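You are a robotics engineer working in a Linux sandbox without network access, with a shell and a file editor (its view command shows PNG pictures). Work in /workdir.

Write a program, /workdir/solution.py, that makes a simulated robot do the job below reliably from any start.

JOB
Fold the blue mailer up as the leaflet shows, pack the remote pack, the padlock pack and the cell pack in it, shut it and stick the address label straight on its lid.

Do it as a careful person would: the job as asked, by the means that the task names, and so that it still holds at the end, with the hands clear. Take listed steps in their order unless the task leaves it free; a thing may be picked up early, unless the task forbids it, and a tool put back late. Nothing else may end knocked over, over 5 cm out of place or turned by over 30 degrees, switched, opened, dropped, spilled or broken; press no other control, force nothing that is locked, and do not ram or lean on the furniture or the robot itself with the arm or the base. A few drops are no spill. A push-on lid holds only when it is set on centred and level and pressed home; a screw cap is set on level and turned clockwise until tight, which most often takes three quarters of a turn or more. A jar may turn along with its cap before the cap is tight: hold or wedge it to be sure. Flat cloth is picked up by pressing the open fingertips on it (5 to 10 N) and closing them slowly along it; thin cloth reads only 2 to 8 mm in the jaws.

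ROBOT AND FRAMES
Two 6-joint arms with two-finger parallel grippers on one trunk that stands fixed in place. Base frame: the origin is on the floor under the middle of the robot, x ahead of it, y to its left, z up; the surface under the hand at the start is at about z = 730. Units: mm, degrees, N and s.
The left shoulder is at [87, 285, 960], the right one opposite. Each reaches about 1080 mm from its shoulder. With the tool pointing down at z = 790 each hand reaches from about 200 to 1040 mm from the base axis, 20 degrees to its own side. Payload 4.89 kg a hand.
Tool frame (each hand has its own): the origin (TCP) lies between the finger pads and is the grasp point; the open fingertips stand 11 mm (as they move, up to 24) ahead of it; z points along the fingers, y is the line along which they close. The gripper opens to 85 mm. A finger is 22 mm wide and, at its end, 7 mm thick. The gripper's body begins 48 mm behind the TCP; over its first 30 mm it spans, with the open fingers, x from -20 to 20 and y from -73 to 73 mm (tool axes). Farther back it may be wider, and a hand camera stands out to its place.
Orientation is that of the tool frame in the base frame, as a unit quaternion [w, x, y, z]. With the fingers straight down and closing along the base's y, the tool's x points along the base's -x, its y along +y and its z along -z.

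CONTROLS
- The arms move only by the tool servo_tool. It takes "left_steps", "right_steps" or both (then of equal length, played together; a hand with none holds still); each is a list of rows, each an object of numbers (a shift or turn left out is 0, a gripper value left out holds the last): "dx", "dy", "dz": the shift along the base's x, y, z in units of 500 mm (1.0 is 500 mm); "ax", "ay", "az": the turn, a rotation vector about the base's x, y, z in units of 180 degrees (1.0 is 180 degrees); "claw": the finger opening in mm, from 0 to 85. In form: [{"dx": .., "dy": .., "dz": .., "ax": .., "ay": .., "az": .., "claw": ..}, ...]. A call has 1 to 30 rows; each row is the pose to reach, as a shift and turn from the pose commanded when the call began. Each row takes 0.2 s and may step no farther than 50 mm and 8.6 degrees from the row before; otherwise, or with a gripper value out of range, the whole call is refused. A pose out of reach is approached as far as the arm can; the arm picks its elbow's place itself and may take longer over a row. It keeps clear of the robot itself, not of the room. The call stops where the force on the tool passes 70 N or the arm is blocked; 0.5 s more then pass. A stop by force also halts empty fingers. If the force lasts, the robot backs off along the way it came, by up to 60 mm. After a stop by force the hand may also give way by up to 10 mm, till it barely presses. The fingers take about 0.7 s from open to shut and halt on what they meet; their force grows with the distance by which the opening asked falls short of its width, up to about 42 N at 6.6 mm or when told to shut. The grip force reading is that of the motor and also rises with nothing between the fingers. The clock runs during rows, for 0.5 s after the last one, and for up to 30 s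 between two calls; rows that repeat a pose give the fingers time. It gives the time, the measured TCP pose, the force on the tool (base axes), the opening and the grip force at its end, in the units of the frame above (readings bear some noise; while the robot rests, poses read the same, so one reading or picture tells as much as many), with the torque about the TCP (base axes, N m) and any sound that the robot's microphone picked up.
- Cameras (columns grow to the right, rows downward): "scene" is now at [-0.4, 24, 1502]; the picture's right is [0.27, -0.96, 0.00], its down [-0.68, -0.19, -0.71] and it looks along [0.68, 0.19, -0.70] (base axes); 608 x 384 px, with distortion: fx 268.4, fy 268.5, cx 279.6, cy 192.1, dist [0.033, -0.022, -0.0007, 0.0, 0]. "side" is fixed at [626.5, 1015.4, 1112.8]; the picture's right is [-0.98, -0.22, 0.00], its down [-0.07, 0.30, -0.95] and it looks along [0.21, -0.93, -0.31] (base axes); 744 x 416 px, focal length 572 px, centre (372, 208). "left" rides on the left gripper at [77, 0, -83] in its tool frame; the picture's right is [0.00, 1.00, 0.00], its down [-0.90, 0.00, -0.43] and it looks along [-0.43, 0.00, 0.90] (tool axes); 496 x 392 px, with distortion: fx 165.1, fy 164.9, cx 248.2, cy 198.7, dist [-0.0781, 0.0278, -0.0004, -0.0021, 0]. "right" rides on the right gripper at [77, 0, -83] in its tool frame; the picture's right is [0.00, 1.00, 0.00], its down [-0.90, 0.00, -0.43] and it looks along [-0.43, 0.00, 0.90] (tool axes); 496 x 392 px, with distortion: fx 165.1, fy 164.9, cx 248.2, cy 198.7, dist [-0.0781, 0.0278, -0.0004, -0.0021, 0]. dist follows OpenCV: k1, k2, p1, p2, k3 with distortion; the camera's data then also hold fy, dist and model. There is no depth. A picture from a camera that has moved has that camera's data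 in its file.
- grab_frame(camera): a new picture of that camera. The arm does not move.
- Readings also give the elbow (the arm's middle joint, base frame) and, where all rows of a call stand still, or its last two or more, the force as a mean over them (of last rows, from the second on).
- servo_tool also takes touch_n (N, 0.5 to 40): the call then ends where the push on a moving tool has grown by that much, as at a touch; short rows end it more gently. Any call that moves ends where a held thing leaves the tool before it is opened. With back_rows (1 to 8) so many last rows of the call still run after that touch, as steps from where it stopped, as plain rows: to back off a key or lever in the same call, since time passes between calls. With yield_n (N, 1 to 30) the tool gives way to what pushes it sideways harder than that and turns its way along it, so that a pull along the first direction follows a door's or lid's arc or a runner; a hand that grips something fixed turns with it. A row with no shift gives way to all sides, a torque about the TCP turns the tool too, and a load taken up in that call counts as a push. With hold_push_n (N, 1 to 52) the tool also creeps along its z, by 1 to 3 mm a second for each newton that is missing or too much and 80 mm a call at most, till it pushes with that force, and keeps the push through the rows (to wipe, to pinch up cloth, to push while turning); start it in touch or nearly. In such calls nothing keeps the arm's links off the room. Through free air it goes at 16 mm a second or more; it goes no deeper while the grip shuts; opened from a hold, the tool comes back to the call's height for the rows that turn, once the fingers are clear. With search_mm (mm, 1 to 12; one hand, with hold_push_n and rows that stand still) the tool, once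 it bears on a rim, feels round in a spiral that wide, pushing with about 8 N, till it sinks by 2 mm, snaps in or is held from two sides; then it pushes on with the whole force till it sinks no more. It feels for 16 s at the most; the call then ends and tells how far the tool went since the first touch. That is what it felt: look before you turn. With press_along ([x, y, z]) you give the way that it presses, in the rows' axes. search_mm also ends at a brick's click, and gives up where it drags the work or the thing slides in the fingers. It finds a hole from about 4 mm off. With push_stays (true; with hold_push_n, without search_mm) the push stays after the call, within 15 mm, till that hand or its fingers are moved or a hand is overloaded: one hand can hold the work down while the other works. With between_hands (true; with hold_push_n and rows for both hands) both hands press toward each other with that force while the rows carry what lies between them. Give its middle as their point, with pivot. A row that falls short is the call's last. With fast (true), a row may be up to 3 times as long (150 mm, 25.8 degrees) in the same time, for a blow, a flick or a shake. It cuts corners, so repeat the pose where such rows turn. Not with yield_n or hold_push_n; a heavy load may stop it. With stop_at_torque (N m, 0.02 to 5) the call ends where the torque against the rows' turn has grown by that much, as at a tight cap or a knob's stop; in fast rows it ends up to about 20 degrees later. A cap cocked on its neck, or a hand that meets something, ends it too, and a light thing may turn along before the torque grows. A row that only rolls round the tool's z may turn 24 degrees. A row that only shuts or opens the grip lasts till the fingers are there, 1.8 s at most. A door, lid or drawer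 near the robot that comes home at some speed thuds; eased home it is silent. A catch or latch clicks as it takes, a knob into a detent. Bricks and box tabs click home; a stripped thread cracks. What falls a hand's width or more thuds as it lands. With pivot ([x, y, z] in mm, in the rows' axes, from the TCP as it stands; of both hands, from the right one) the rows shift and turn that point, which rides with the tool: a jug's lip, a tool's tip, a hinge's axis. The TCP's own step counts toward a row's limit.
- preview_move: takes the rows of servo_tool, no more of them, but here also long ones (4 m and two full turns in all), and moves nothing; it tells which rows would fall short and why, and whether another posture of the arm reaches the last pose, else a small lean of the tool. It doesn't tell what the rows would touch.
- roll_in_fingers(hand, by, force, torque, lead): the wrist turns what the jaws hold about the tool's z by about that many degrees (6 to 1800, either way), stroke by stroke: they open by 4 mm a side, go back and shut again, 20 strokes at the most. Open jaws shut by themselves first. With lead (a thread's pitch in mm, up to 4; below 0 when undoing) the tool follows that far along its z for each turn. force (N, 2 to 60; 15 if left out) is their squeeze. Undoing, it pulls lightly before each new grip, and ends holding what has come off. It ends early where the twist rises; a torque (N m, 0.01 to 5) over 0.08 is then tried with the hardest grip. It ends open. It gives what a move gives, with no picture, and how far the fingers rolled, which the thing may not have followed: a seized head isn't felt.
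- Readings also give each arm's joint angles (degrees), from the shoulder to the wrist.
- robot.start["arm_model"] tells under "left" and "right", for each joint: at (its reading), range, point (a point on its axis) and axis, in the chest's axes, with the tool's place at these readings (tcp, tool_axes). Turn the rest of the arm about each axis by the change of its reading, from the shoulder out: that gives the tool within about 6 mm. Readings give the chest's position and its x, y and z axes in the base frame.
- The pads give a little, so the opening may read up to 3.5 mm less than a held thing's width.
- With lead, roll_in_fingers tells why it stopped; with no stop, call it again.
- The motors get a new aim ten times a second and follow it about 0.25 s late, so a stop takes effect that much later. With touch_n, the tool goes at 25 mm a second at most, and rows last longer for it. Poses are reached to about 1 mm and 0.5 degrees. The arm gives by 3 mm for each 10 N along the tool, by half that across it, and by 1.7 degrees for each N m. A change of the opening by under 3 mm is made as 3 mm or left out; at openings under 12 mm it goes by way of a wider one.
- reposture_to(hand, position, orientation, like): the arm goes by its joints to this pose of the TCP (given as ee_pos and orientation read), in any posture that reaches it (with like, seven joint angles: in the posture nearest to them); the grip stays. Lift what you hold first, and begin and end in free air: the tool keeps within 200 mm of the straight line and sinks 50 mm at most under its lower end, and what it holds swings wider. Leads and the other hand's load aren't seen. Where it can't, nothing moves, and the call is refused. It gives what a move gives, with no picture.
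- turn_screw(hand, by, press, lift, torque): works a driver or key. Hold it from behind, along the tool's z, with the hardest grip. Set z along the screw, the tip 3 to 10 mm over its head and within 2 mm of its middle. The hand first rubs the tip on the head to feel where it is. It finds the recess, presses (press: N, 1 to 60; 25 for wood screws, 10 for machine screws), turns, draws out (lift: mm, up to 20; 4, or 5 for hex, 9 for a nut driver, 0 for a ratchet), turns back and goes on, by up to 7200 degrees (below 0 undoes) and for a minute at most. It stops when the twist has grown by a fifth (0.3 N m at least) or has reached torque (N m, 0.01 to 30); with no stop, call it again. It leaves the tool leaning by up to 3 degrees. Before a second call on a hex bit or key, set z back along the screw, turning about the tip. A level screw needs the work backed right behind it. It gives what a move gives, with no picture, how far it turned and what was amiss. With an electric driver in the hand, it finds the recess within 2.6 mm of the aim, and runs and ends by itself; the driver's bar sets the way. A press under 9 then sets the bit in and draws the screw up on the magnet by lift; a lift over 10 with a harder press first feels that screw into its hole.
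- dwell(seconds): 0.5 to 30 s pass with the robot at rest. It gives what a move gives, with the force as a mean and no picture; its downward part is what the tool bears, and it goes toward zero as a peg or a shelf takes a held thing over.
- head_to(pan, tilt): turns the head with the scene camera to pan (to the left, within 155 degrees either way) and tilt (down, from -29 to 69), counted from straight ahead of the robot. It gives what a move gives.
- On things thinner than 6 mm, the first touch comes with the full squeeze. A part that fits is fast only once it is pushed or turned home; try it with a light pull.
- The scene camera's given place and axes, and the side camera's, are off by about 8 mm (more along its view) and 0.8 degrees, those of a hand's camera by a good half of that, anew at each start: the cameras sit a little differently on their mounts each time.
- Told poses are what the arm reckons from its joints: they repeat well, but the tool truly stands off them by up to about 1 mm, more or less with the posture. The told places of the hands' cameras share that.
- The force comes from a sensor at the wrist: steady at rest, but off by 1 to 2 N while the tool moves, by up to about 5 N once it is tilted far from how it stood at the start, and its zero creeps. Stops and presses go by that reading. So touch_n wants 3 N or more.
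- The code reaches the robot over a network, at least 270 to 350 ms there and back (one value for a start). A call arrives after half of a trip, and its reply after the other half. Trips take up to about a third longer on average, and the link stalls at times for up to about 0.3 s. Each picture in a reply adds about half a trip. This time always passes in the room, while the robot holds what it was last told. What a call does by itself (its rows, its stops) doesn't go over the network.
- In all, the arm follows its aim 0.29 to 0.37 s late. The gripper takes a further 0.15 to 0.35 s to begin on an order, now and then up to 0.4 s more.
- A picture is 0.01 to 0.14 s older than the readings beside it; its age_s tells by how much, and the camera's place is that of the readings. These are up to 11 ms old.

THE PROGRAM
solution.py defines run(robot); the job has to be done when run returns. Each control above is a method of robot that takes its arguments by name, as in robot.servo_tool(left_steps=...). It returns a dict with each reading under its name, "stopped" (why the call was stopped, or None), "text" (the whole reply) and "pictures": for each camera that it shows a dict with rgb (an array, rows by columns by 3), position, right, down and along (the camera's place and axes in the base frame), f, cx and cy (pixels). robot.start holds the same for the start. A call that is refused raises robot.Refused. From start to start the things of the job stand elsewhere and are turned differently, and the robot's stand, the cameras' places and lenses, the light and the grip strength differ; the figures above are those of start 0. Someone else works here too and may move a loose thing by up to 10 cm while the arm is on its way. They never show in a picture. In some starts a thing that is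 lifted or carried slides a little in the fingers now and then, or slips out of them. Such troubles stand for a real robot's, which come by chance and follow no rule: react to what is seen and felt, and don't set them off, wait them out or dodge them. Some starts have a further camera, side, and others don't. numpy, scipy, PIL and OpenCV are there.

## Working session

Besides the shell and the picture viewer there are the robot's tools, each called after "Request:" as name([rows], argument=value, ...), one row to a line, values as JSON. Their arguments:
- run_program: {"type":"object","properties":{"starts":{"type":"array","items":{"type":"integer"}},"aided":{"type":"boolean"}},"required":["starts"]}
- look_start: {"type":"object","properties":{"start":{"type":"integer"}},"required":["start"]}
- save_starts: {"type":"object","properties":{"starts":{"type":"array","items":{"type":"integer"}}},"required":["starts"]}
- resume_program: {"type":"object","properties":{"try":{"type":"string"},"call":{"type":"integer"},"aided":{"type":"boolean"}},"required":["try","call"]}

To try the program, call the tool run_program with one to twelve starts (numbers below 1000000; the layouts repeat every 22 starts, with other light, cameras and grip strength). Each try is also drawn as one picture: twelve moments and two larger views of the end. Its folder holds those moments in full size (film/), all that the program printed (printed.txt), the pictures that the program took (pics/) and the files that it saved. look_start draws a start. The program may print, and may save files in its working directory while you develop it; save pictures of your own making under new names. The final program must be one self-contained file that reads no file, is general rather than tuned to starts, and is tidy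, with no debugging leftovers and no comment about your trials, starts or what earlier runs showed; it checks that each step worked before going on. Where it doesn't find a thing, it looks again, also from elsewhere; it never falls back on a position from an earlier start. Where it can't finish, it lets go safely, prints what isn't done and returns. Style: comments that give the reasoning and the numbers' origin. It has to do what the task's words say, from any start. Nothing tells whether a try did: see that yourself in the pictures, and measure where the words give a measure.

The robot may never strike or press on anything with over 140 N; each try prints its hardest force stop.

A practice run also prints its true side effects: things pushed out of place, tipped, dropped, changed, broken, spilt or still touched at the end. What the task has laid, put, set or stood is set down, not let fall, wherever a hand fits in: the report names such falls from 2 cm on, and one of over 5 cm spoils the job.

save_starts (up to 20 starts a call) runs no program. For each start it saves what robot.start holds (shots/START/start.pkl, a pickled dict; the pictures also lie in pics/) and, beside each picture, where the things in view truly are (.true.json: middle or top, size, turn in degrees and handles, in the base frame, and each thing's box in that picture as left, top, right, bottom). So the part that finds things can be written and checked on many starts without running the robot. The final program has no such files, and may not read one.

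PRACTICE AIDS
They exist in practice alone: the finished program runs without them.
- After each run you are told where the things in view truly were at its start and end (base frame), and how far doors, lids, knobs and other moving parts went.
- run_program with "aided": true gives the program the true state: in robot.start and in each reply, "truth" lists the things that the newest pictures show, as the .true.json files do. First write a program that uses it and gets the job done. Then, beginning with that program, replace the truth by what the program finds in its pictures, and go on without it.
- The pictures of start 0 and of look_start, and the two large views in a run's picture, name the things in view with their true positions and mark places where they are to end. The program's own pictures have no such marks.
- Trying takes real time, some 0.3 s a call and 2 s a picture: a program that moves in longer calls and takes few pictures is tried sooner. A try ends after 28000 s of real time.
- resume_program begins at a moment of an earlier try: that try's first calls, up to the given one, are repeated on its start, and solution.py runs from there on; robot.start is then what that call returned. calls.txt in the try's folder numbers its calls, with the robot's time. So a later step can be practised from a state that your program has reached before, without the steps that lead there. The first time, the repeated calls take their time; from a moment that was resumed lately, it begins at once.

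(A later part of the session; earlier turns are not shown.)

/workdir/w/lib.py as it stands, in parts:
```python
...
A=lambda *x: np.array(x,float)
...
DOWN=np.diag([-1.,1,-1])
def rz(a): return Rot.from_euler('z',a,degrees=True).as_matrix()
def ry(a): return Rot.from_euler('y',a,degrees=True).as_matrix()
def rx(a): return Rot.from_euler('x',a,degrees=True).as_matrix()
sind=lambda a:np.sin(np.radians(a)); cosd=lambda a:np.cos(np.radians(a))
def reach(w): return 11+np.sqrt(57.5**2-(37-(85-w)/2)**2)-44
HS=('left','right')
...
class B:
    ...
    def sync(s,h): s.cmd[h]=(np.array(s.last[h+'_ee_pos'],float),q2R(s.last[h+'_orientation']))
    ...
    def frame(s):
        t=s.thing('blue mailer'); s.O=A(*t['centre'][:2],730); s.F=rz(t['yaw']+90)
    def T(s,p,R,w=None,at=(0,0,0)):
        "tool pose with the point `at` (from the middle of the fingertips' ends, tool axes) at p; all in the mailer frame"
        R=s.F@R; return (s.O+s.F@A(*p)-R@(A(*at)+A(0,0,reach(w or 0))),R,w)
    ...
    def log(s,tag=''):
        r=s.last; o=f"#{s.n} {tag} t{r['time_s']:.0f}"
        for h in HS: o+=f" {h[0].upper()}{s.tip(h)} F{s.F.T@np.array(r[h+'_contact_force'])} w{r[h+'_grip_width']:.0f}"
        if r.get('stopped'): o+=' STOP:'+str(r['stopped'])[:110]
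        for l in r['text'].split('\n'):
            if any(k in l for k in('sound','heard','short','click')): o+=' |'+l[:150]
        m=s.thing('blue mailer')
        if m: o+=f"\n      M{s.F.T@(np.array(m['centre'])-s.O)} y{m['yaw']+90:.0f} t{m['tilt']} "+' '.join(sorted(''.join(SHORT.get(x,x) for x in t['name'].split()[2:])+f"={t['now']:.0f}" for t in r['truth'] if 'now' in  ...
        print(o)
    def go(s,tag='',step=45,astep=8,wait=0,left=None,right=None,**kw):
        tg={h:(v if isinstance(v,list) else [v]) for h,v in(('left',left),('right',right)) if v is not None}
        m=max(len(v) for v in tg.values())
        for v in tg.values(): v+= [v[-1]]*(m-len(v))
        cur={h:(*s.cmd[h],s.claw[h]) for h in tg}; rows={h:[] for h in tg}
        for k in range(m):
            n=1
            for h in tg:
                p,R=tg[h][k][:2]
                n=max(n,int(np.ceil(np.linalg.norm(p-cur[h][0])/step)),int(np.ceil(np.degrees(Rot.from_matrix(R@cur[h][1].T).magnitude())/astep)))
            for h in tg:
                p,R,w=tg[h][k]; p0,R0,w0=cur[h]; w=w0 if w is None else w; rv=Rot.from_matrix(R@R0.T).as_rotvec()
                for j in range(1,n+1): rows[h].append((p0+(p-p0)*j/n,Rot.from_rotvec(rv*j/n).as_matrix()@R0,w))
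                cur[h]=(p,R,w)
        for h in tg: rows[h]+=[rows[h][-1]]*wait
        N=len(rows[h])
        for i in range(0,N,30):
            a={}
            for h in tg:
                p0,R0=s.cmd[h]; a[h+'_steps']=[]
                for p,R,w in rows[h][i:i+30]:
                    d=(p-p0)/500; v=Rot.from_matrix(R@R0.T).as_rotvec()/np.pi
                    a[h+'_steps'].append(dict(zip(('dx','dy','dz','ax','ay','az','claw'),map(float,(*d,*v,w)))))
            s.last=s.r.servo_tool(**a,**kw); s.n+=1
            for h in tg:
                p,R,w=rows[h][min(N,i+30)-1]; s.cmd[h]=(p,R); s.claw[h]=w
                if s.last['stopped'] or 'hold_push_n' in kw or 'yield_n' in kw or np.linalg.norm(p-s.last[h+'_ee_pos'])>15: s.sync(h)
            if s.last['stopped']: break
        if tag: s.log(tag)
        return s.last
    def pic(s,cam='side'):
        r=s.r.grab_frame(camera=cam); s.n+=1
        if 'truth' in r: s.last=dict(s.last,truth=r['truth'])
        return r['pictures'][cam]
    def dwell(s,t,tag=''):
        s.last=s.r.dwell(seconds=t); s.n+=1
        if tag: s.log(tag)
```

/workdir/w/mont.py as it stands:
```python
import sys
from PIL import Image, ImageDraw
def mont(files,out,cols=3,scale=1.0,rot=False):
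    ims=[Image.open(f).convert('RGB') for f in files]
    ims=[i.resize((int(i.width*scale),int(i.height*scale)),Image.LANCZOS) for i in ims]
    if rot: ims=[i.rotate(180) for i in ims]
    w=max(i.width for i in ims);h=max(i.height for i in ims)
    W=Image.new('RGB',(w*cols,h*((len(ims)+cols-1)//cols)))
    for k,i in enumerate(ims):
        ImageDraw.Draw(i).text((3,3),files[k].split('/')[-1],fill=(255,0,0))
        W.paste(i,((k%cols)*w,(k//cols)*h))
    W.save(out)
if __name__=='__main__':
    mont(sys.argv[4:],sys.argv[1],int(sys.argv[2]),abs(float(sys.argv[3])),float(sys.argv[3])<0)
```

Request:
run_program(starts=[2], aided=true)

```text
start 2: the program ran to its end; ended at 35 s after 20 calls; force stops 0; side effects: order box is still touched; picture: runs/004_start2/film.png
truly, at the start (base frame, mm): blue mailer middle [773.0, 171.0, 731.0], turned -91.0 degrees; remote pack middle [723.0, -89.0, 739.0], turned -84.0 degrees; blue mailer inside top [777.0, 171.0, 733.0], turned -91.0 degrees; padlock pack middle [910.0, -1.0, 738.0], turned 45.0 degrees; cell pack middle [658.0, 10.0, 738.0], turned -90.0 degrees; address label middle [926.0, 446.0, 806.0], turned -72.0 degrees; blue mailer left front ear middle [694.0, 285.0, 731.0], turned to -0.0 degrees (shut 90.0, open 0.0); green lead middle [727.0, -170.0, 734.0]; blue mailer left inner wall middle [777.0, 365.0, 731.0], turned to -0.0 degrees (shut 90.0, open 0.0); blue mailer left wall top middle [776.0, 331.0, 731.0], turned to -0.0 degrees (shut 90.0, open 0.0); blue mailer left outer wall middle [776.0, 296.0, 731.0], turned to -0.0 degrees (shut 90.0, open 0.0); blue mailer right front ear middle [689.0, 60.0, 731.0], turned to -0.0 degrees (shut 90.0, open 0.0); blue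 mailer front wall middle [690.0, 173.0, 731.0], turned to 0.0 degrees (shut 90.0, open 0.0); black lead middle [726.0, -275.0, 734.0]; blue mailer right inner wall middle [769.0, -23.0, 731.0], turned to -0.0 degrees (shut 90.0, open 0.0); blue mailer right wall top middle [770.0, 11.0, 731.0], turned to -0.0 degrees (shut 90.0, open 0.0)
truly, at the end (base frame, mm): blue mailer middle [775.0, 171.0, 732.0], turned -91.0 degrees; remote pack middle [723.0, -89.0, 739.0], turned -84.0 degrees; blue mailer inside top [779.0, 171.0, 733.0], turned -91.0 degrees; padlock pack middle [910.0, -1.0, 738.0], turned 45.0 degrees; cell pack middle [658.0, 10.0, 738.0], turned -90.0 degrees; address label middle [926.0, 446.0, 806.0], turned -72.0 degrees; blue mailer right outer wall middle [772.0, 46.0, 732.0], turned to 0.0 degrees (shut 90.0, open 0.0); blue mailer back wall middle [858.0, 169.0, 732.0], turned to -0.0 degrees (shut 90.0, open 0.0); blue mailer right back ear middle [854.0, 57.0, 732.0], turned to 0.0 degrees (shut 90.0, open 0.0); blue mailer front wall middle [692.0, 173.0, 731.0], turned to 0.0 degrees (shut 90.0, open 0.0); blue mailer right front ear middle [691.0, 60.0, 732.0], turned to 0.0 degrees (shut 90.0, open 0.0); blue mailer right wall top middle [771.0, 11.0, 732.0], turned to -0.0 degrees (shut 90.0, open 0.0); blue mailer left front ear middle [696.0, 285.0, 732.0], turned to 0.0 degrees (shut 90.0, open 0.0); blue mailer right inner wall middle [770.0, -23.0, 732.0], turned to -0.0 degrees (shut 90.0, open 0.0); blue mailer lid middle [939.0, 167.0, 731.0], turned to 0.0 degrees (shut 90.0, open 0.0); blue mailer right lid wing middle [937.0, 62.0, 732.0], turned to 0.0 degrees (shut 90.0, open 0.0)
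truly, parts that move: blue mailer left front ear turns from 90 (shut) to 0 (open) degrees: -0 at the start, -0 to -0 on the way, 0 at the end; blue mailer left inner wall turns from 90 (shut) to 0 (open) degrees: -0 at the start, -0 to -0 on the way, -0 at the end; blue mailer left wall top turns from 90 (shut) to 0 (open) degrees: -0 at the start, -0 to -0 on the way, -0 at the end; blue mailer left outer wall turns from 90 (shut) to 0 (open) degrees: -0 at the start, -0 to -0 on the way, 0 at the end; blue mailer right front ear turns from 90 (shut) to 0 (open) degrees: -0 at the start, -0 to -0 on the way, 0 at the end; blue mailer front wall turns from 90 (shut) to 0 (open) degrees: 0 at the start, 0 to 0 on the way, 0 at the end; blue mailer right inner wall turns from 90 (shut) to 0 (open) degrees: -0 at the start, -0 to -0 on the way, -0 at the end; blue mailer right wall top turns from 90 (shut) to 0 (open) degrees: -0 at the start, -0 to -0 on the way, -0 at the end
8 -40.3   8. ] F[ 0.2 -0.8  1.1] w0 STOP:stopped in row 1 (left hand): the force on the tool changed by as much as was asked; the commanded pose now li
      M[0. 0. 1.] y-1 t0 LO=0 LfE=0 RI=-0 RO=0 RT=-0 RbE=0 RfE=0 b=-0 f=0 lid=0
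#6 dw t12 L[-128.4   40.    -0.5] F[ 0.1  0.4 -0.1] w0 R[  9.8 -40.3   8. ] F[ 0.2 -0.7  1. ] w0
      M[0. 0. 1.] y-1 t0 LO=0 LfE=0 RI=-0 RO=0 RT=-0 RbE=0 RfE=0 b=-0 f=0 lid=0
#7 up t13 L[-128.3   39.9    0.7] F[-0.   0.1  0.2] w0 R[  9.8 -40.3   8. ] F[ 0.  -1.   0.7] w0
      M[0. 0. 1.] y-1 t0 LO=0 LfE=0 RI=-0 RO=0 RT=-0 RbE=0 RfE=0 b=-0 f=0 lid=0
#8 edge t16 L[-118.6   39.8    1.7] F[-0.   0.1  0.1] w0 R[  9.8 -40.3   8. ] F[ 0.5 -0.9  0.6] w0 STOP:stopped in row 7 (left hand): the force on the tool changed by as much as was asked; the commanded pose now li
      M[2. 0. 2.] y-1 t0 LO=0 LfE=0 RI=-0 RO=0 RT=-0 RbE=0 RfE=0 b=-0 f=-0 lid=0
#9 dw t17 L[-118.6   39.9    0.5] F[-0.5 -0.1 -0.1] w0 R[  9.8 -40.3   8. ] F[ 0.4 -1.   0.8] w0
      M[2. 0. 1.] y-1 t0 LO=0 LfE=0 RI=-0 RO=0 RT=-0 RbE=0 RfE=0 b=-0 f=-0 lid=0
#11 a5 t19 L[-117.8   40.2    5.2] F[ 0.1 -0.1 -0.4] w0 R[  9.8 -40.3   8. ] F[ 0.6 -1.   0.7] w0
      M[2. 0. 1.] y-1 t0 LO=0 LfE=0 RI=-0 RO=0 RT=-0 RbE=0 RfE=0 b=-0 f=-0 lid=0
#12 a10 t21 L[-116.9   40.3   10.6] F[-0.   0.1  0.1] w0 R[  9.8 -40.3   8. ] F[ 0.3 -0.8  0.5] w0
      M[2. 0. 1.] y-1 t0 LO=0 LfE=0 RI=-0 RO=0 RT=-0 RbE=0 RfE=0 b=-0 f=-0 lid=0
#13 a20 t22 L[-115.    40.    20.7] F[ 0.1  0.1 -0.4] w0 R[  9.8 -40.3   8.1] F[ 0.4 -0.6  0.1] w0
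      M[2. 0. 1.] y-1 t0 LO=0 LfE=0 RI=-0 RO=0 RT=-0 RbE=0 RfE=0 b=-0 f=-0 lid=0
#14 a30 t24 L[-109.9   40.2   30.7] F[ 0.1  0.  -0.4] w0 R[  9.8 -40.3   8.1] F[ 0.5 -0.7  0.2] w0
      M[2. 0. 1.] y-1 t0 LO=0 LfE=0 RI=-0 RO=0 RT=-0 RbE=0 RfE=0 b=-0 f=-0 lid=0
#15 a45 t26 L[-100.7   40.    42.8] F[ 0.3  0.2 -0.4] w0 R[  9.8 -40.3   8.1] F[ 0.5 -0.8  0.3] w0
      M[2. 0. 1.] y-1 t0 LO=0 LfE=0 RI=-0 RO=0 RT=-0 RbE=0 RfE=0 b=-0 f=-0 lid=0
#16 a60 t29 L[-88.2  40.1  52.7] F[-0.6  0.6 -0.2] w0 R[  9.9 -40.3   8.1] F[ 0.7 -0.7  0.3] w0
      M[2. 0. 1.] y-1 t0 LO=0 LfE=0 RI=-0 RO=0 RT=-0 RbE=0 RfE=0 b=-0 f=-0 lid=0
#18 back t30 L[-139.9   40.3   58.7] F[ 0.5 -0.2 -0.2] w0 R[  9.9 -40.4   8.2] F[-0.1 -0.9 -0.1] w0
      M[2. 0. 2.] y-1 t0 LfE=0 RI=-0 RO=0 RT=-0 RbE=0 RfE=0 RlidW=0 b=-0 f=0 lid=0
#19 dw t34 L[-140.1   40.2   59. ] F[ 0.2 -0.2 -0.1] w0 R[  9.9 -40.3   8.1] F[ 0.  -0.8  0. ] w0
      M[2. 0. 2.] y-1 t0 LfE=0 RI=-0 RO=0 RT=-0 RbE=0 RfE=0 RlidW=0 b=-0 f=0 lid=0
```

```bash
cd /workdir; head -40 runs/004_start2/printed.txt | cut -c1-600; P=runs/004_start2/pics; ls $P; python3 w/mont.py w/m.jpg 2 1 $(ls $P/*side.png | tail -3)
```

```text
#1 over t3 L[-140.2   39.8  119.9] F[-0.2  0.4  0.1] w0 R[  9.7 -40.4  99.6] F[-0.3  0.1  0. ] w0
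      M[0. 0. 1.] y-1 t0 LfE=-0 RI=-0 RO=-0 RT=-0 RbE=0 RfE=-0 RlidW=0 b=-0 f=0 lid=-0
#2 near t5 L[-128.4   39.8   12.4] F[-0.1 -0.   0.5] w0 R[  9.5 -40.3  20.4] F[-0.3 -0.7 -0.1] w0
      M[0. 0. 1.] y-1 t0 LO=-0 LfE=-0 RI=-0 RO=-0 RT=-0 RbE=0 RfE=-0 b=-0 f=0 lid=-0
#3 press t7 L[-128.5   39.9   12.2] F[-0.1  0.1  0.3] w0 R[ 10.1 -40.4   8. ] F[ 0.5 -1.7  1.2] w0 STOP:stopped in row 1 (right hand): the force on the tool changed by as much as was asked; the commanded pose now l
      M[0. 0. 1.] y-1 t0 LO=0 LfE=0 RI=-0 RO=0 RT=-0 RbE=0 RfE=0 b=-0 f=0 lid=0
time_s: 6.6
left_ee_pos: [645.2, 213.1, 766.4]
left_orientation: [-0.001, 0.713, 0.701, 0.001]
left_contact_force: [-0.1, 0.1, 0.3]
left_ft_torque: [0.0, -0.03, 0.0]
left_grip_width: 0.0
left_grip_force: 22.1
left_joint angles: [7.0, 35.9, 0.0, 103.1, 139.0, 90.0, -83.8]
left_elbow: [306.1, 383.1, 1303.8]
right_ee_pos: [782.1, 118.3, 759.0]
right_orientation: [0.185, -0.676, 0.69, 0.181]
right_contact_force: [0.5, -1.7, 1.2]
right_ft_torque: [0.09, 0.04, 0.04]
right_grip_width: 0.0
right_grip_force: 18.3
right_joint angles: [20.8, 64.5, 0.0, 55.4, 132.0, 62.3, -65.1]
right_elbow: [416.2, -276.9, 1142.8]
right joints allow a turn about the tool's z of: [240.0, -110.0]
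chest position: [0.0, 0.0, 959.9]
chest axes: [[1.0, 0.0, 0.0], [0.0, 1.0, 0.0], [0.0, 0.0, 1.0]]
head pan, tilt: [12.9, 43.1]
stopped in row 1 (right hand): the force on the tool changed by as much as was asked; the commanded pose now lies on the row's line, as far along as the tool got
#4 dw t8 L[-128.5   39.9   12.2] F[-0.2 -0.1  0.2] w0 R[  9.9 -40.3   8. ] F[ 0.6 -1.2  0.7] w0
      M[0. 0. 1.] y-1 t0 LO=0 LfE=0 RI=-0 RO=0 RT=-0 RbE=0 RfE=0 b=-0 f=0 lid=0
#5 table t10 L[-128.4   40.1   -0.6] F[0.1 0.3 0.4] w0 R[  9.8 -40.3   8. ] F[ 0.2 -0.8  1.1] w0 STOP:stopped in row 1 (left hand): the force on the tool changed by as much as was asked; the commanded pose now li
      M[0. 0. 1.] y-1 t0 LO=0 LfE=0 RI=-0 RO=0 RT=-0 RbE=0 RfE=0 b=-0 f=0 lid=0
#6 dw t12 L[-128.4   40.    -0.5] F[ 0.1  0.4 -0.1] w0 R[  9.8 -40.3   8. ] F[ 0.2 -0.7  1. ] w0
      M[0. 0. 1.] y-1 t0 LO=0 LfE=0 RI=-0 RO=0 RT=-0 RbE=0 RfE=0 b=-0 f=0 lid=0
#7 up t13 L[-128.3   39.9    0.7] F[-0.   0.1  0.2] w0 R[  9.8 -40.3   8. ] F[ 0.  -1.   0.7] w0
      M[0. 0. 1.] y-1 t0 LO=0 LfE=0 RI=-0 RO=0 RT=-0 RbE=0 RfE=0 b=-0 f=0 lid=0
#8 edge t16 L[-118.6   39.8    1.7] F[-0.   0.1  0.1] w0 R[  9.8 -40.3   8. ] F[ 0.5 -0.9  0.6] w0 STOP:stopped in row 7 (left hand): the force on the tool changed by as much as was asked; the commanded pose now li
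      M[2. 0. 2.] y-1 t0 LO=0 LfE=0 RI=-0 RO=0 RT=-0 RbE=0 RfE=0 b=-0 f=-0 lid=0
#9 dw t17 L[-118.6   39.9    0.5] F[-0.5 -0.1 -0.1] w0 R[  9.8 -40.3   8. ] F[ 0.4 -1.   0.8] w0
      M[2. 0. 1.] y-1 t0 LO=0 LfE=0 RI=-0 RO=0 RT=-0 RbE=0 RfE=0 b=-0 f=-0 lid=0
000_left.json
000_left.png
000_right.json
000_right.png
000_scene.json
000_scene.png
000_side.json
000_side.png
013_side.json
013_side.png
022_side.json
022_side.png
026_side.json
026_side.png
```

View /workdir/w/m.jpg

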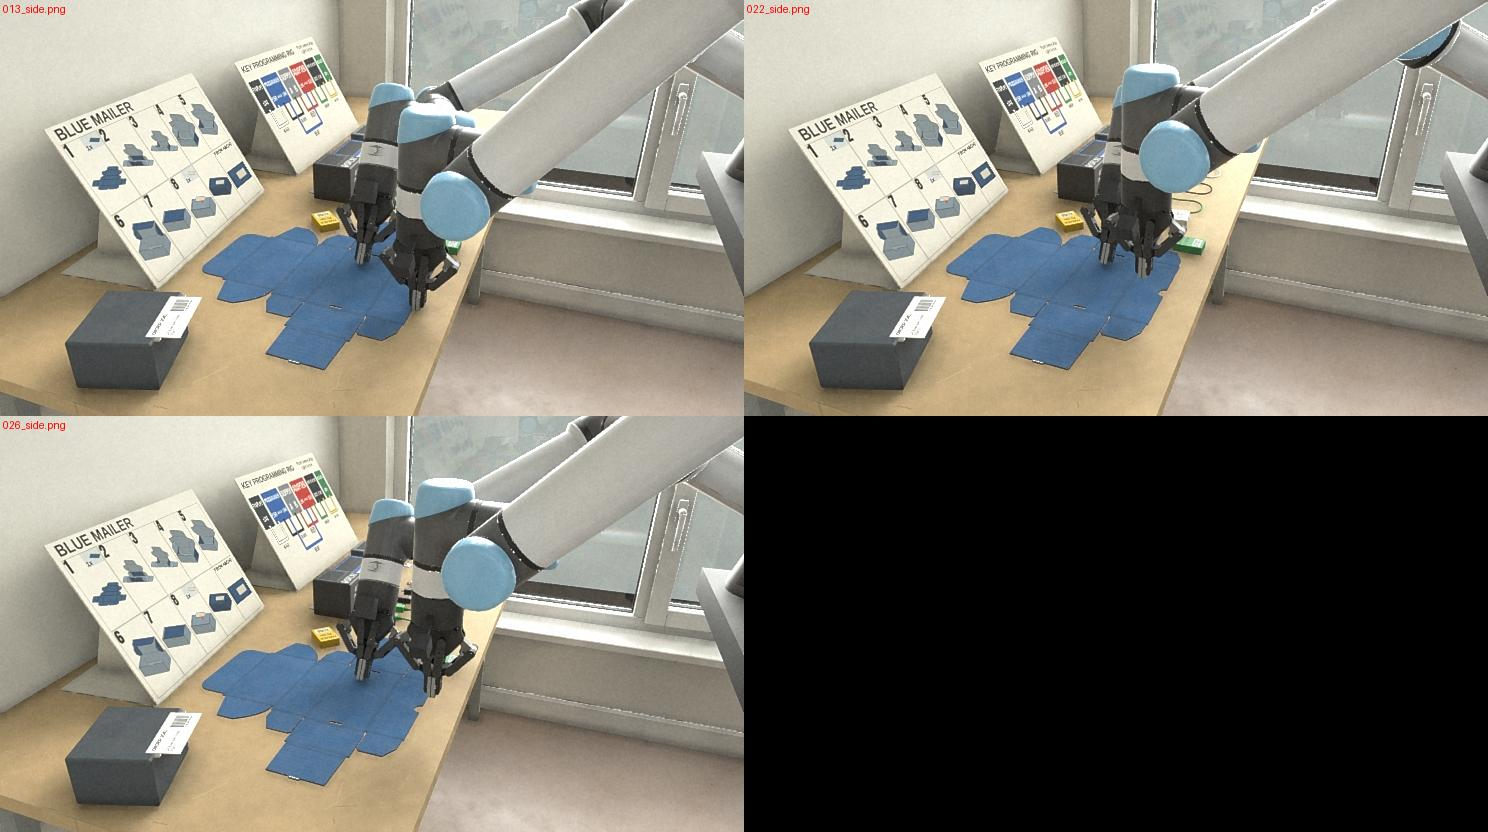

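```bash
cd /workdir; sed -i "s/str(r\['stopped'\])\[:110\]/str(r['stopped'])[11:70]/" w/lib.py; cat > solution.py <<'E'
import sys; sys.path.insert(0,'/workdir/w')
from lib import *
def run(robot):
    b=B(robot); b.frame(); T=b.T
    RR=rx(30)@rz(90)@DOWN      # right hand leans to the right
    RL=rz(-90)@DOWN
    b.go(right=T((10,-40,100),RR,0),left=T((-140,40,120),RL,0))
    b.go(right=T((10,-40,12),RR,0),left=T((-128,40,6),RL,0))
    b.go('press',right=T((10,-40,2),RR,0),step=2,wait=2)
    b.go('up',left=T((-124,40,0.3),RL,0))
    for u in (-122,-121,-120,-119,-118):
        b.go('edge',left=T((u,40,0.3),RL,0),wait=2)
    L=61
    for a in (3,6,10,20,30,45,60):
        b.go(f'a{a}',left=T((u+L*(1-cosd(a)),40,0.3+L*sind(a)),RL,0),step=2,wait=2)
    b.pic()
    b.go('back',left=T((-140,40,60),RL,0)); b.dwell(3,'dw')
E
```

```text
(no output)
```

Request:
run_program(starts=[2], aided=true)

```text
start 2: the program ran to its end; ended at 39 s after 19 calls; force stops 0; side effects: order box is still touched; picture: runs/005_start2/film.png
truly, at the start (base frame, mm): blue mailer middle [773.0, 171.0, 731.0], turned -91.0 degrees; remote pack middle [723.0, -89.0, 739.0], turned -84.0 degrees; blue mailer inside top [777.0, 171.0, 733.0], turned -91.0 degrees; padlock pack middle [910.0, -1.0, 738.0], turned 45.0 degrees; cell pack middle [658.0, 10.0, 738.0], turned -90.0 degrees; address label middle [926.0, 446.0, 806.0], turned -72.0 degrees; blue mailer left front ear middle [694.0, 285.0, 731.0], turned to -0.0 degrees (shut 90.0, open 0.0); green lead middle [727.0, -170.0, 734.0]; blue mailer left inner wall middle [777.0, 365.0, 731.0], turned to -0.0 degrees (shut 90.0, open 0.0); blue mailer left wall top middle [776.0, 331.0, 731.0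], turned to -0.0 degrees (shut 90.0, open 0.0); blue mailer left outer wall middle [776.0, 296.0, 731.0], turned to -0.0 degrees (shut 90.0, open 0.0); blue mailer right front ear middle [689.0, 60.0, 731.0], turned to -0.0 degrees (shut 90.0, open 0.0); blue mailer front wall middle [690.0, 173.0, 731.0], turned to 0.0 degrees (shut 90.0, open 0.0); black lead middle [726.0, -275.0, 734.0]; blue mailer right inner wall middle [769.0, -23.0, 731.0], turned to -0.0 degrees (shut 90.0, open 0.0); blue mailer right wall top middle [770.0, 11.0, 731.0], turned to -0.0 degrees (shut 90.0, open 0.0)
truly, at the end (base frame, mm): blue mailer middle [773.0, 171.0, 731.0], turned -91.0 degrees; remote pack middle [723.0, -89.0, 739.0], turned -84.0 degrees; blue mailer inside top [777.0, 171.0, 733.0], turned -91.0 degrees; padlock pack middle [910.0, -1.0, 738.0], turned 45.0 degrees; cell pack middle [658.0, 10.0, 738.0], turned -90.0 degrees; address label middle [926.0, 446.0, 806.0], turned -72.0 degrees; blue mailer right outer wall middle [771.0, 46.0, 731.0], turned to 0.0 degrees (shut 90.0, open 0.0); blue mailer back wall middle [856.0, 169.0, 731.0], turned to 0.0 degrees (shut 90.0, open 0.0); blue mailer right back ear middle [853.0, 57.0, 732.0], turned to 0.0 degrees (shut 90.0, open 0.0); blue mailer front wall middle [691.0, 173.0, 731.0], turned to 0.0 degrees (shut 90.0, open 0.0); blue mailer right wall top middle [770.0, 11.0, 731.0], turned to -0.0 degrees (shut 90.0, open 0.0); blue mailer right front ear middle [689.0, 60.0, 732.0], turned to 0.0 degrees (shut 90.0, open 0.0); blue mailer left front ear middle [694.0, 285.0, 732.0], turned to -0.0 degrees (shut 90.0, open 0.0); blue mailer right inner wall middle [769.0, -23.0, 731.0], turned to -0.0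 degrees (shut 90.0, open 0.0); blue mailer lid middle [938.0, 168.0, 731.0], turned to -0.0 degrees (shut 90.0, open 0.0); blue mailer right lid wing middle [935.0, 63.0, 732.0], turned to 0.0 degrees (shut 90.0, open 0.0)
truly, parts that move: blue mailer left front ear turns from 90 (shut) to 0 (open) degrees: -0 at the start, -0 to -0 on the way, -0 at the end; blue mailer left inner wall turns from 90 (shut) to 0 (open) degrees: -0 at the start, -0 to -0 on the way, -0 at the end; blue mailer left wall top turns from 90 (shut) to 0 (open) degrees: -0 at the start, -0 to -0 on the way, -0 at the end; blue mailer left outer wall turns from 90 (shut) to 0 (open) degrees: -0 at the start, -0 to -0 on the way, -0 at the end; blue mailer right front ear turns from 90 (shut) to 0 (open) degrees: -0 at the start, -0 to -0 on the way, 0 at the end; blue mailer front wall turns from 90 (shut) to 0 (open) degrees: 0 at the start, 0 to 0 on the way, 0 at the end; blue mailer right inner wall turns from 90 (shut) to 0 (open) degrees: -0 at the start, -0 to -0 on the way, -0 at the end; blue mailer right wall top turns from 90 (shut) to 0 (open) degrees: -0 at the start, -0 to -0 on the way, -0 at the end
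.    40.3    0.5] F[-0.5  0.3  0.1] w0 R[  9.8 -39.8   7.8] F[-3.2 -2.2 10.9] w0
      M[0. 0. 1.] y-1 t0 LO=0 LfE=0 RI=-0 RO=0 RT=-0 RbE=0 RfE=0 b=0 f=0 lid=-0
#6 edge t11 L[-122.    39.6    0.9] F[-0.4  0.5  0. ] w0 R[  9.8 -39.8   7.8] F[-3.1 -2.1 11. ] w0
      M[0. 0. 1.] y-1 t0 LO=0 LfE=0 RI=-0 RO=0 RT=-0 RbE=0 RfE=0 b=0 f=0 lid=-0
#7 edge t13 L[-120.6   40.2    0.2] F[-0.   0.1 -0.2] w0 R[  9.9 -39.8   7.8] F[-3.1 -2.  10.8] w0
      M[0. 0. 1.] y-1 t0 LO=0 LfE=0 RI=-0 RO=0 RT=-0 RbE=0 RfE=0 b=0 f=-0 lid=-0
#8 edge t15 L[-119.8   40.1    0.6] F[-0.7 -0.   0.4] w0 R[  9.9 -39.8   7.8] F[-2.9 -2.1 10.6] w0
      M[0. 0. 1.] y-1 t0 LO=0 LfE=0 RI=-0 RO=0 RT=-0 RbE=0 RfE=0 b=0 f=-0 lid=-0
#9 edge t16 L[-118.9   40.2    1.5] F[-2.2 -0.1  3.1] w0 R[  9.9 -39.9   7.8] F[-2.6 -1.8 10.7] w0
      M[0. 0. 1.] y-1 t0 LO=0 LfE=0 RI=-0 RO=0 RT=-0 RbE=0 RfE=0 b=0 f=-0 lid=-0
#10 a3 t18 L[-118.6   40.3    3.8] F[-0.4 -0.  -0.3] w0 R[  9.9 -39.8   7.7] F[-2.9 -2.3 10.8] w0
      M[0. 0. 1.] y-1 t0 LO=-0 LfE=0 RI=-0 RO=0 RT=-0 RbE=0 RfE=0 b=0 f=0 lid=-0
#11 a6 t20 L[-118.    40.6    7.2] F[ 0.1  0.  -0.1] w0 R[  9.9 -39.8   7.7] F[-2.7 -1.8 10.8] w0
      M[0. 0. 1.] y-1 t0 LO=-0 LfE=0 RI=-0 RO=0 RT=-0 RbE=0 RfE=0 b=0 f=0 lid=-0
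#12 a10 t22 L[-117.5   40.7   11.1] F[-0.4  0.5 -0.2] w0 R[  9.9 -39.8   7.7] F[-3.  -1.9 10.9] w0
      M[0. 0. 1.] y-1 t0 LO=-0 LfE=0 RI=-0 RO=0 RT=-0 RbE=0 RfE=0 b=0 f=0 lid=-0
#13 a20 t24 L[-114.4   39.8   21.3] F[ 0.1  0.  -0.6] w0 R[ 10.  -39.8   7.7] F[-2.7 -1.9 10.8] w0
      M[0. 0. 1.] y-1 t0 LO=-0 LfE=0 RI=-0 RO=0 RT=-0 RbE=0 RfE=0 b=0 f=0 lid=-0
#14 a30 t27 L[-110.2   40.    31.4] F[-0.1  0.1 -0.3] w0 R[ 10.  -39.8   7.7] F[-2.7 -1.7 10.7] w0
      M[0. 0. 1.] y-1 t0 LO=-0 LfE=0 RI=-0 RO=0 RT=-0 RbE=0 RfE=0 b=0 f=0 lid=-0
#15 a45 t30 L[-100.4   40.4   43.6] F[-0.   0.3 -0.5] w0 R[ 10.  -39.8   7.7] F[-2.6 -1.6 10.8] w0
      M[0. 0. 1.] y-1 t0 LO=-0 LfE=0 RI=-0 RO=0 RT=-0 RbE=0 RfE=0 b=0 f=0 lid=-0
#16 a60 t33 L[-87.8  39.8  53.1] F[-0.5  0.1  0. ] w0 R[ 10.  -39.8   7.7] F[-2.7 -1.8 10.6] w0
      M[0. 0. 1.] y-1 t0 LO=-0 LfE=0 RI=-0 RO=0 RT=-0 RbE=0 RfE=0 b=0 f=0 lid=-0
#18 back t34 L[-140.4   40.6   60.3] F[-0.   0.1 -0.3] w0 R[ 10.  -39.8   7.7] F[-2.5 -2.2 10.3] w0
      M[0. 0. 1.] y-1 t0 LfE=0 RI=-0 RO=0 RT=-0 RbE=0 RfE=0 RlidW=0 b=0 f=0 lid=-0
#19 dw t38 L[-140.1   40.6   60.2] F[ 0.1  0.1 -0.1] w0 R[ 10.1 -39.7   7.7] F[-2.4 -1.7 10.7] w0
      M[0. 0. 1.] y-1 t0 LfE=-0 RI=-0 RO=0 RT=-0 RbE=0 RfE=0 RlidW=0 b=0 f=0 lid=-0
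```

```bash
cd /workdir; sed -i "s/        print(o)/        open('log.txt','a').write(o+'\\\\n')/" w/lib.py; cat > w/last <<'E'
#!/bin/bash
ls -d /workdir/runs/* | sort | tail -${1:-1} | head -1
E
chmod +x w/last; cat > solution.py <<'E'
import sys; sys.path.insert(0,'/workdir/w')
from lib import *
def run(robot):
    b=B(robot); b.frame(); T=b.T
    RR=rx(35)@rz(90)@DOWN      # right hand leans to the right
    b.go(right=T((10,-40,100),RR,0),left=T((-140,40,120),DOWN,0))
    b.go(right=T((10,-40,14),RR,0))
    b.go('press',right=T((10,-40,-2),RR,0),step=2,wait=2)
    L=61
    # side face; pad face
    for name,RL,w,at in (('side',DOWN,0,(-11,0,0)),('pad',ry(-3)@rz(-90)@DOWN,40,(0,-20,0)),('pad15',ry(-15)@rz(-90)@DOWN,40,(0,-20,0))):
        b.go(left=T((-125,50,50),RL,w,at),wait=3)
        b.go(left=T((-118,50,6),RL,w,at))
        b.go(name+' table',left=T((-118,50,-4),RL,w,at),touch_n=3)
        p=b.cmd['left'][0]; z=(p+RL@(A(*at)+A(0,0,reach(w))))[2]-730
        for u in (-114,-113,-112,-111,-110):
            b.go(f'edge {u}',left=T((u,50,z),RL,w,at),wait=2)
        b.pic()
        for a in (2,4,10,20):
            b.go(f'a{a}',left=T((u+L*(1-cosd(a)),50,z+L*sind(a)),RL,w,at),step=1.5,wait=1)
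        b.go('back',left=T((-140,50,30),RL,w,at))
E
```

```text
(no output)
```

Request:
run_program(starts=[2], aided=true)

```text
start 2: the program ran to its end; ended at 76 s after 45 calls; force stops 0; side effects: order box is still touched; picture: runs/006_start2/film.png
truly, at the start (base frame, mm): blue mailer middle [773.0, 171.0, 731.0], turned -91.0 degrees; remote pack middle [723.0, -89.0, 739.0], turned -84.0 degrees; blue mailer inside top [777.0, 171.0, 733.0], turned -91.0 degrees; padlock pack middle [910.0, -1.0, 738.0], turned 45.0 degrees; cell pack middle [658.0, 10.0, 738.0], turned -90.0 degrees; address label middle [926.0, 446.0, 806.0], turned -72.0 degrees; blue mailer left front ear middle [694.0, 285.0, 731.0], turned to -0.0 degrees (shut 90.0, open 0.0); green lead middle [727.0, -170.0, 734.0]; blue mailer left inner wall middle [777.0, 365.0, 731.0], turned to -0.0 degrees (shut 90.0, open 0.0); blue mailer left wall top middle [776.0, 331.0, 731.0], turned to -0.0 degrees (shut 90.0, open 0.0); blue mailer left outer wall middle [776.0, 296.0, 731.0], turned to -0.0 degrees (shut 90.0, open 0.0); blue mailer right front ear middle [689.0, 60.0, 731.0], turned to -0.0 degrees (shut 90.0, open 0.0); blue mailer front wall middle [690.0, 173.0, 731.0], turned to 0.0 degrees (shut 90.0, open 0.0); black lead middle [726.0, -275.0, 734.0]; blue mailer right inner wall middle [769.0, -23.0, 731.0], turned to -0.0 degrees (shut 90.0, open 0.0); blue mailer right wall top middle [770.0, 11.0, 731.0], turned to -0.0 degrees (shut 90.0, open 0.0)
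truly, at the end (base frame, mm): blue mailer middle [777.0, 171.0, 732.0], turned -93.0 degrees; remote pack middle [723.0, -89.0, 739.0], turned -84.0 degrees; blue mailer inside top [781.0, 171.0, 733.0], turned -93.0 degrees; padlock pack middle [910.0, -1.0, 738.0], turned 45.0 degrees; cell pack middle [658.0, 10.0, 738.0], turned -90.0 degrees; address label middle [926.0, 446.0, 806.0], turned -72.0 degrees; blue mailer right outer wall middle [772.0, 46.0, 732.0], turned to 0.0 degrees (shut 90.0, open 0.0); blue mailer front wall middle [695.0, 175.0, 732.0], turned to 0.0 degrees (shut 90.0, open 0.0); blue mailer back wall middle [860.0, 167.0, 731.0], turned to -0.0 degrees (shut 90.0, open 0.0); blue mailer right back ear middle [854.0, 55.0, 732.0], turned to 0.0 degrees (shut 90.0, open 0.0); blue mailer left front ear middle [701.0, 287.0, 732.0], turned to 0.0 degrees (shut 90.0, open 0.0); blue mailer right front ear middle [691.0, 62.0, 732.0], turned to 0.0 degrees (shut 90.0, open 0.0); blue mailer right wall top middle [770.0, 12.0, 732.0], turned to -0.0 degrees (shut 90.0, open 0.0); blue mailer right inner wall middle [768.0, -22.0, 732.0], turned to -0.0 degrees (shut 90.0, open 0.0); blue mailer left outer wall middle [783.0, 296.0, 732.0], turned to 0.0 degrees (shut 90.0, open 0.0); blue mailer right lid wing middle [937.0, 59.0, 732.0], turned to 0.0 degrees (shut 90.0, open 0.0)
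truly, parts that move: blue mailer left front ear turns from 90 (shut) to 0 (open) degrees: -0 at the start, -0 to -0 on the way, 0 at the end; blue mailer left inner wall turns from 90 (shut) to 0 (open) degrees: -0 at the start, -0 to -0 on the way, -0 at the end; blue mailer left wall top turns from 90 (shut) to 0 (open) degrees: -0 at the start, -0 to -0 on the way, -0 at the end; blue mailer left outer wall turns from 90 (shut) to 0 (open) degrees: -0 at the start, -0 to -0 on the way, 0 at the end; blue mailer right front ear turns from 90 (shut) to 0 (open) degrees: -0 at the start, -0 to -0 on the way, 0 at the end; blue mailer front wall turns from 90 (shut) to 0 (open) degrees: 0 at the start, 0 to 0.7 on the way, 0 at the end; blue mailer right inner wall turns from 90 (shut) to 0 (open) degrees: -0 at the start, -0 to -0 on the way, -0 at the end; blue mailer right wall top turns from 90 (shut) to 0 (open) degrees: -0 at the start, -0 to -0 on the way, -0 at the end
```

```bash
cd /workdir; D=$(w/last); ls $D; paste - - < $D/log.txt | sed -E 's/ (LO|LfE|RI|RO|RT|RbE|RfE|RlidW|b|lid)=-?0//g; s/\s+/ /g'; python3 w/mont.py w/m.jpg 2 1 $(ls $D/pics/*side.png | tail -3)
```

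```text
calls.txt
film
film.png
log.txt
pics
printed.txt
solution.py
#3 press t8 L[-140.7 39.9 120.3] F[ 0.1 0.2 -0.1] w0 R[ 10.1 -39.9 8.3] F[-5.2 -2.7 18.2] w0 M[0. 0. 1.] y-1 t0 f=0
#6 side table t12 L[-129.4 50. -0.3] F[0.1 0. 0.2] w0 R[ 10.1 -40.2 8.7] F[-0.7 -1.3 1.4] w0 STOP:row 1 (left hand): the force on the tool changed by as much M[0. 0. 1.] y-1 t0 f=0
#7 edge -114 t14 L[-125.1 50.2 -0.5] F[-1.4 1.1 2.2] w0 R[ 10.1 -40.1 8.7] F[-0.3 -1.4 0.7] w0 M[0. 0. 1.] y-1 t0 f=-0
#8 edge -113 t15 L[-124.2 50.2 -0.5] F[-0.9 -0.2 -0.1] w0 R[ 10.2 -40.1 8.7] F[-0.3 -0.7 1.7] w0 M[1. 0. 1.] y-1 t0 f=0
#9 edge -112 t17 L[-123.7 50.5 -0.6] F[-2.4 -0. 2.8] w0 R[ 10.3 -40.3 8.7] F[ 0.3 -1.2 1.8] w0 M[1. 0. 1.] y-2 t0 f=-0
#10 edge -111 t18 L[-122.1 50.3 -0.5] F[-3. 1.5 3. ] w0 R[ 10.1 -40.7 9. ] F[ 0.7 -1.4 1.9] w0 M[ 2. -1. 1.] y-2 t0 f=0
#11 edge -110 t20 L[-121.6 50. -0.3] F[-2.1 1. -0.1] w0 R[ 10.2 -40.7 9. ] F[ 0.8 -1.6 1.9] w0 M[ 3. -0.9 1. ] y-2 t0 f=0
#13 a2 t22 L[-120.8 50. 1.5] F[-0.2 -0.3 -0.2] w0 R[ 10.1 -40.6 9. ] F[ 0.7 -1.4 1.9] w0 M[ 3. -0.9 1. ] y-3 t0 f=1
#14 a4 t24 L[-120.9 49.9 3.7] F[-0.3 -0.1 0.1] w0 R[ 10.1 -40.6 9. ] F[ 0.7 -1.5 2.2] w0 M[ 3. -0.9 1. ] y-3 t0 f=1
#15 a10 t26 L[-120.3 50.3 9.7] F[-0.1 0.1 -0.2] w0 R[ 10.1 -40.6 9. ] F[ 0.6 -1.7 2.2] w0 M[ 3. -0.9 1. ] y-3 t0 f=1
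#16 a20 t28 L[-117. 50.7 20. ] F[-0.4 -0.2 -0.6] w0 R[ 10.1 -40.6 9. ] F[ 0.6 -1.6 2.1] w0 M[ 3. -0.9 1. ] y-3 t0 f=1
#17 back t30 L[-151.2 50. 29.1] F[ 0.3 0.2 -0.3] w0 R[ 9.8 -40.5 9. ] F[ 0. -2. 1.7] w0 M[ 3. -0.9 1. ] y-3 t0 f=1
#20 pad table t36 L[-97.7 49.8 1.3] F[-0.3 -0.2 0.8] w40 R[ 9.7 -40.3 9.1] F[ 0.3 -0.2 0.2] w0 STOP:row 1 (left hand): the force on the tool changed by as much M[3. 0.1 1. ] y-3 t0 LT=-0 f=-0
#21 edge -114 t38 L[-95. 50.9 1.2] F[-0.6 0.2 0.1] w40 R[ 9.7 -40.3 9.1] F[-0.2 -0.2 -0.2] w0 M[4. 0.1 2. ] y-3 t0 LT=-0 f=0
#22 edge -113 t39 L[-92.8 50.3 1.2] F[-0.3 -0.2 -0.1] w40 R[ 9.8 -40.3 9.1] F[-0.1 -0.4 -0.4] w0 M[4. 0.1 2. ] y-3 t0 LT=-0 f=0
#23 edge -112 t41 L[-91.6 50.4 1.5] F[-0.4 0.2 -0.1] w40 R[ 9.8 -40.3 9.1] F[-0.1 -0.4 -0.4] w0 M[4. 0.1 2. ] y-3 t0 LT=-0 f=0
#24 edge -111 t42 L[-90.8 50.6 1.4] F[-0.5 0.2 -0.2] w40 R[ 9.8 -40.3 9.1] F[-0.2 -0.3 -0.4] w0 M[4. 0.1 2. ] y-3 t0 LT=-0 f=0
#25 edge -110 t44 L[-90. 50.8 1.5] F[-0.4 0.1 -0.4] w40 R[ 9.8 -40.3 9.1] F[-0.2 -0.1 -0.5] w0 M[4. 0.1 1. ] y-3 t0 LT=-0 f=0
#27 a2 t46 L[-89.9 51.1 3.8] F[-0.7 -0.1 -0.3] w40 R[ 9.8 -40.3 9.1] F[-0.2 -0.2 -0.6] w0 M[4. 0.1 1. ] y-3 t0 LT=-0 f=0
#28 a4 t48 L[-89.8 50.7 5.8] F[-0.1 -0. -0.2] w40 R[ 9.8 -40.3 9.1] F[-0.4 -0.3 -0.7] w0 M[4. 0.1 1. ] y-3 t0 LT=-0 f=0
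#29 a10 t50 L[-89. 51.2 11.3] F[-0.5 -0. -0.5] w40 R[ 9.8 -40.3 9.1] F[ 0. -0.1 -0.5] w0 M[4. 0.1 1. ] y-3 t0 LT=-0 f=0
#30 a20 t52 L[-87.2 50.5 21.7] F[ 0. -0.1 -0.4] w40 R[ 9.8 -40.3 9.1] F[-0.1 -0.1 -0.5] w0 M[4. 0.1 1. ] y-3 t0 LT=-0 f=-0
#31 back t54 L[-120.2 50.7 30.8] F[-0.3 -0.1 -0.2] w40 R[ 9.9 -40.6 9.1] F[-0.2 -0.6 0.3] w0 M[4. 0.1 1. ] y-3 t0 f=0
#34 pad15 table t58 L[-99. 50.7 6.2] F[-0.7 -0.3 0.2] w40 R[ 9.9 -40.4 9. ] F[-0.2 -0.5 -0.7] w0 STOP:row 1 (left hand): the force on the tool changed by as much M[4. 0.1 2. ] y-3 t0 LT=-0 f=0
#35 edge -114 t60 L[-94.8 49.8 6.3] F[-0.9 -0.5 0.2] w40 R[ 9.9 -40.3 9. ] F[-0.1 -0.5 -0.9] w0 M[4. 0.1 2. ] y-3 t0 LT=-0 f=0
#36 edge -113 t61 L[-93.8 49.8 6.2] F[-0.8 -0.6 -0.4] w40 R[ 9.9 -40.3 9. ] F[-0.2 -0.6 -0.6] w0 M[4. 0.1 2. ] y-3 t0 LT=-0 f=0
#37 edge -112 t63 L[-92.8 50.3 6.2] F[-0.7 -0.4 -0.5] w40 R[ 9.9 -40.3 9. ] F[-0.2 -0.5 -0.8] w0 M[4. 0.1 1. ] y-3 t0 LT=-0 f=0
#38 edge -111 t64 L[-91.8 50.3 6. ] F[-0.9 -0.4 -0.2] w40 R[ 9.9 -40.3 9. ] F[ 0.1 -0.3 -0.7] w0 M[4. 0.1 1. ] y-3 t0 LT=-0 f=0
#39 edge -110 t66 L[-90.7 49.7 6.3] F[-0.7 -0.5 -0.4] w40 R[ 9.9 -40.3 9. ] F[ 0. -0.3 -0.5] w0 M[4. 0.1 1. ] y-3 t0 LT=-0 f=0
#41 a2 t68 L[-90.9 49.6 8.6] F[-0.7 -0.4 -0.5] w40 R[ 9.9 -40.3 9. ] F[-0.1 -0.4 -0.5] w0 M[4. 0.1 1. ] y-3 t0 LT=-0 f=0
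#42 a4 t70 L[-90.9 49.7 10.6] F[-0.8 -0.4 -0.8] w40 R[ 9.9 -40.3 9. ] F[ 0. -0.4 -0.7] w0 M[4. 0.1 1. ] y-3 t0 LT=-0 f=0
#43 a10 t72 L[-89.9 49.9 16.3] F[-0.7 -0.6 -0.3] w40 R[ 9.9 -40.3 9. ] F[-0.1 -0.5 -0.7] w0 M[4. 0.1 1. ] y-3 t0 LT=-0 f=0
#44 a20 t74 L[-86.6 50.6 26.9] F[-0.6 -0.3 -0.3] w40 R[ 9.9 -40.3 9. ] F[-0.3 -0.2 -0.6] w0 M[4. 0.1 1. ] y-3 t0 LT=-0 f=0
#45 back t76 L[-120.4 50.1 35. ] F[-0.4 -0.4 -0.7] w40 R[ 10. -40.5 9. ] F[-0.3 -0.5 0. ] w0 M[4. 0.1 1. ] y-3 t0 f=0
```

```bash
cd /workdir; python3 - <<'E'
s=open('w/lib.py').read()
s=s.replace("            if s.last['stopped']: break\n","            if s.last['stopped']:\n                for h in HS: s.sync(h)\n                break\n")
open('w/lib.py','w').write(s)
E
cat > w/lg <<'E'
#!/bin/bash
D=$(/workdir/w/last ${1:-1}); echo $D; paste - - < $D/log.txt | sed -E 's/ [A-Za-z]+=-?0\b//g; s/\s+/ /g; s/\[ /[/g; s/ \]/]/g; s/the force on the tool changed.*much/touch/'; tail -5 $D/printed.txt | cut -c1-300
E
chmod +x w/lg; cat > solution.py <<'E'
import sys; sys.path.insert(0,'/workdir/w')
from lib import *
def run(robot):
    b=B(robot); b.frame(); T=b.T
    RR=rx(35)@rz(90)@DOWN      # right hand leans to the right
    b.go(right=T((10,-40,100),RR,0),left=T((-140,40,120),DOWN,0))
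    b.go(right=T((10,-40,14),RR,0))
    b.go('press',right=T((10,-40,-4),RR,0),step=2,wait=2)
    L=61
    for name,RL,w,at,z in (('side',DOWN,0,(-11,0,0),-0.4),('pad',ry(-3)@rz(-90)@DOWN,70,(0,-35,0),0),('back',rz(-90)@DOWN,0,(0,7,0),-0.4)):
        b.frame()
        b.go(left=T((-125,50,50),RL,w,at),wait=3)
        b.go(left=T((-118,50,6),RL,w,at))
        b.go(name,left=T((-116,50,z),RL,w,at),step=2,wait=2)
        for u in (-113,-112,-111,-110):
            b.go(f'edge {u}',left=T((u,50,z),RL,w,at),wait=2)
        for a in (1,2,4,10,20):
            b.go(f'a{a}',left=T((u+L*(1-cosd(a)),50,z+L*sind(a)),RL,w,at),step=1.5,wait=1)
        b.go('back',left=T((-140,50,30),RL,w,at))
E
```

```text
(no output)
```

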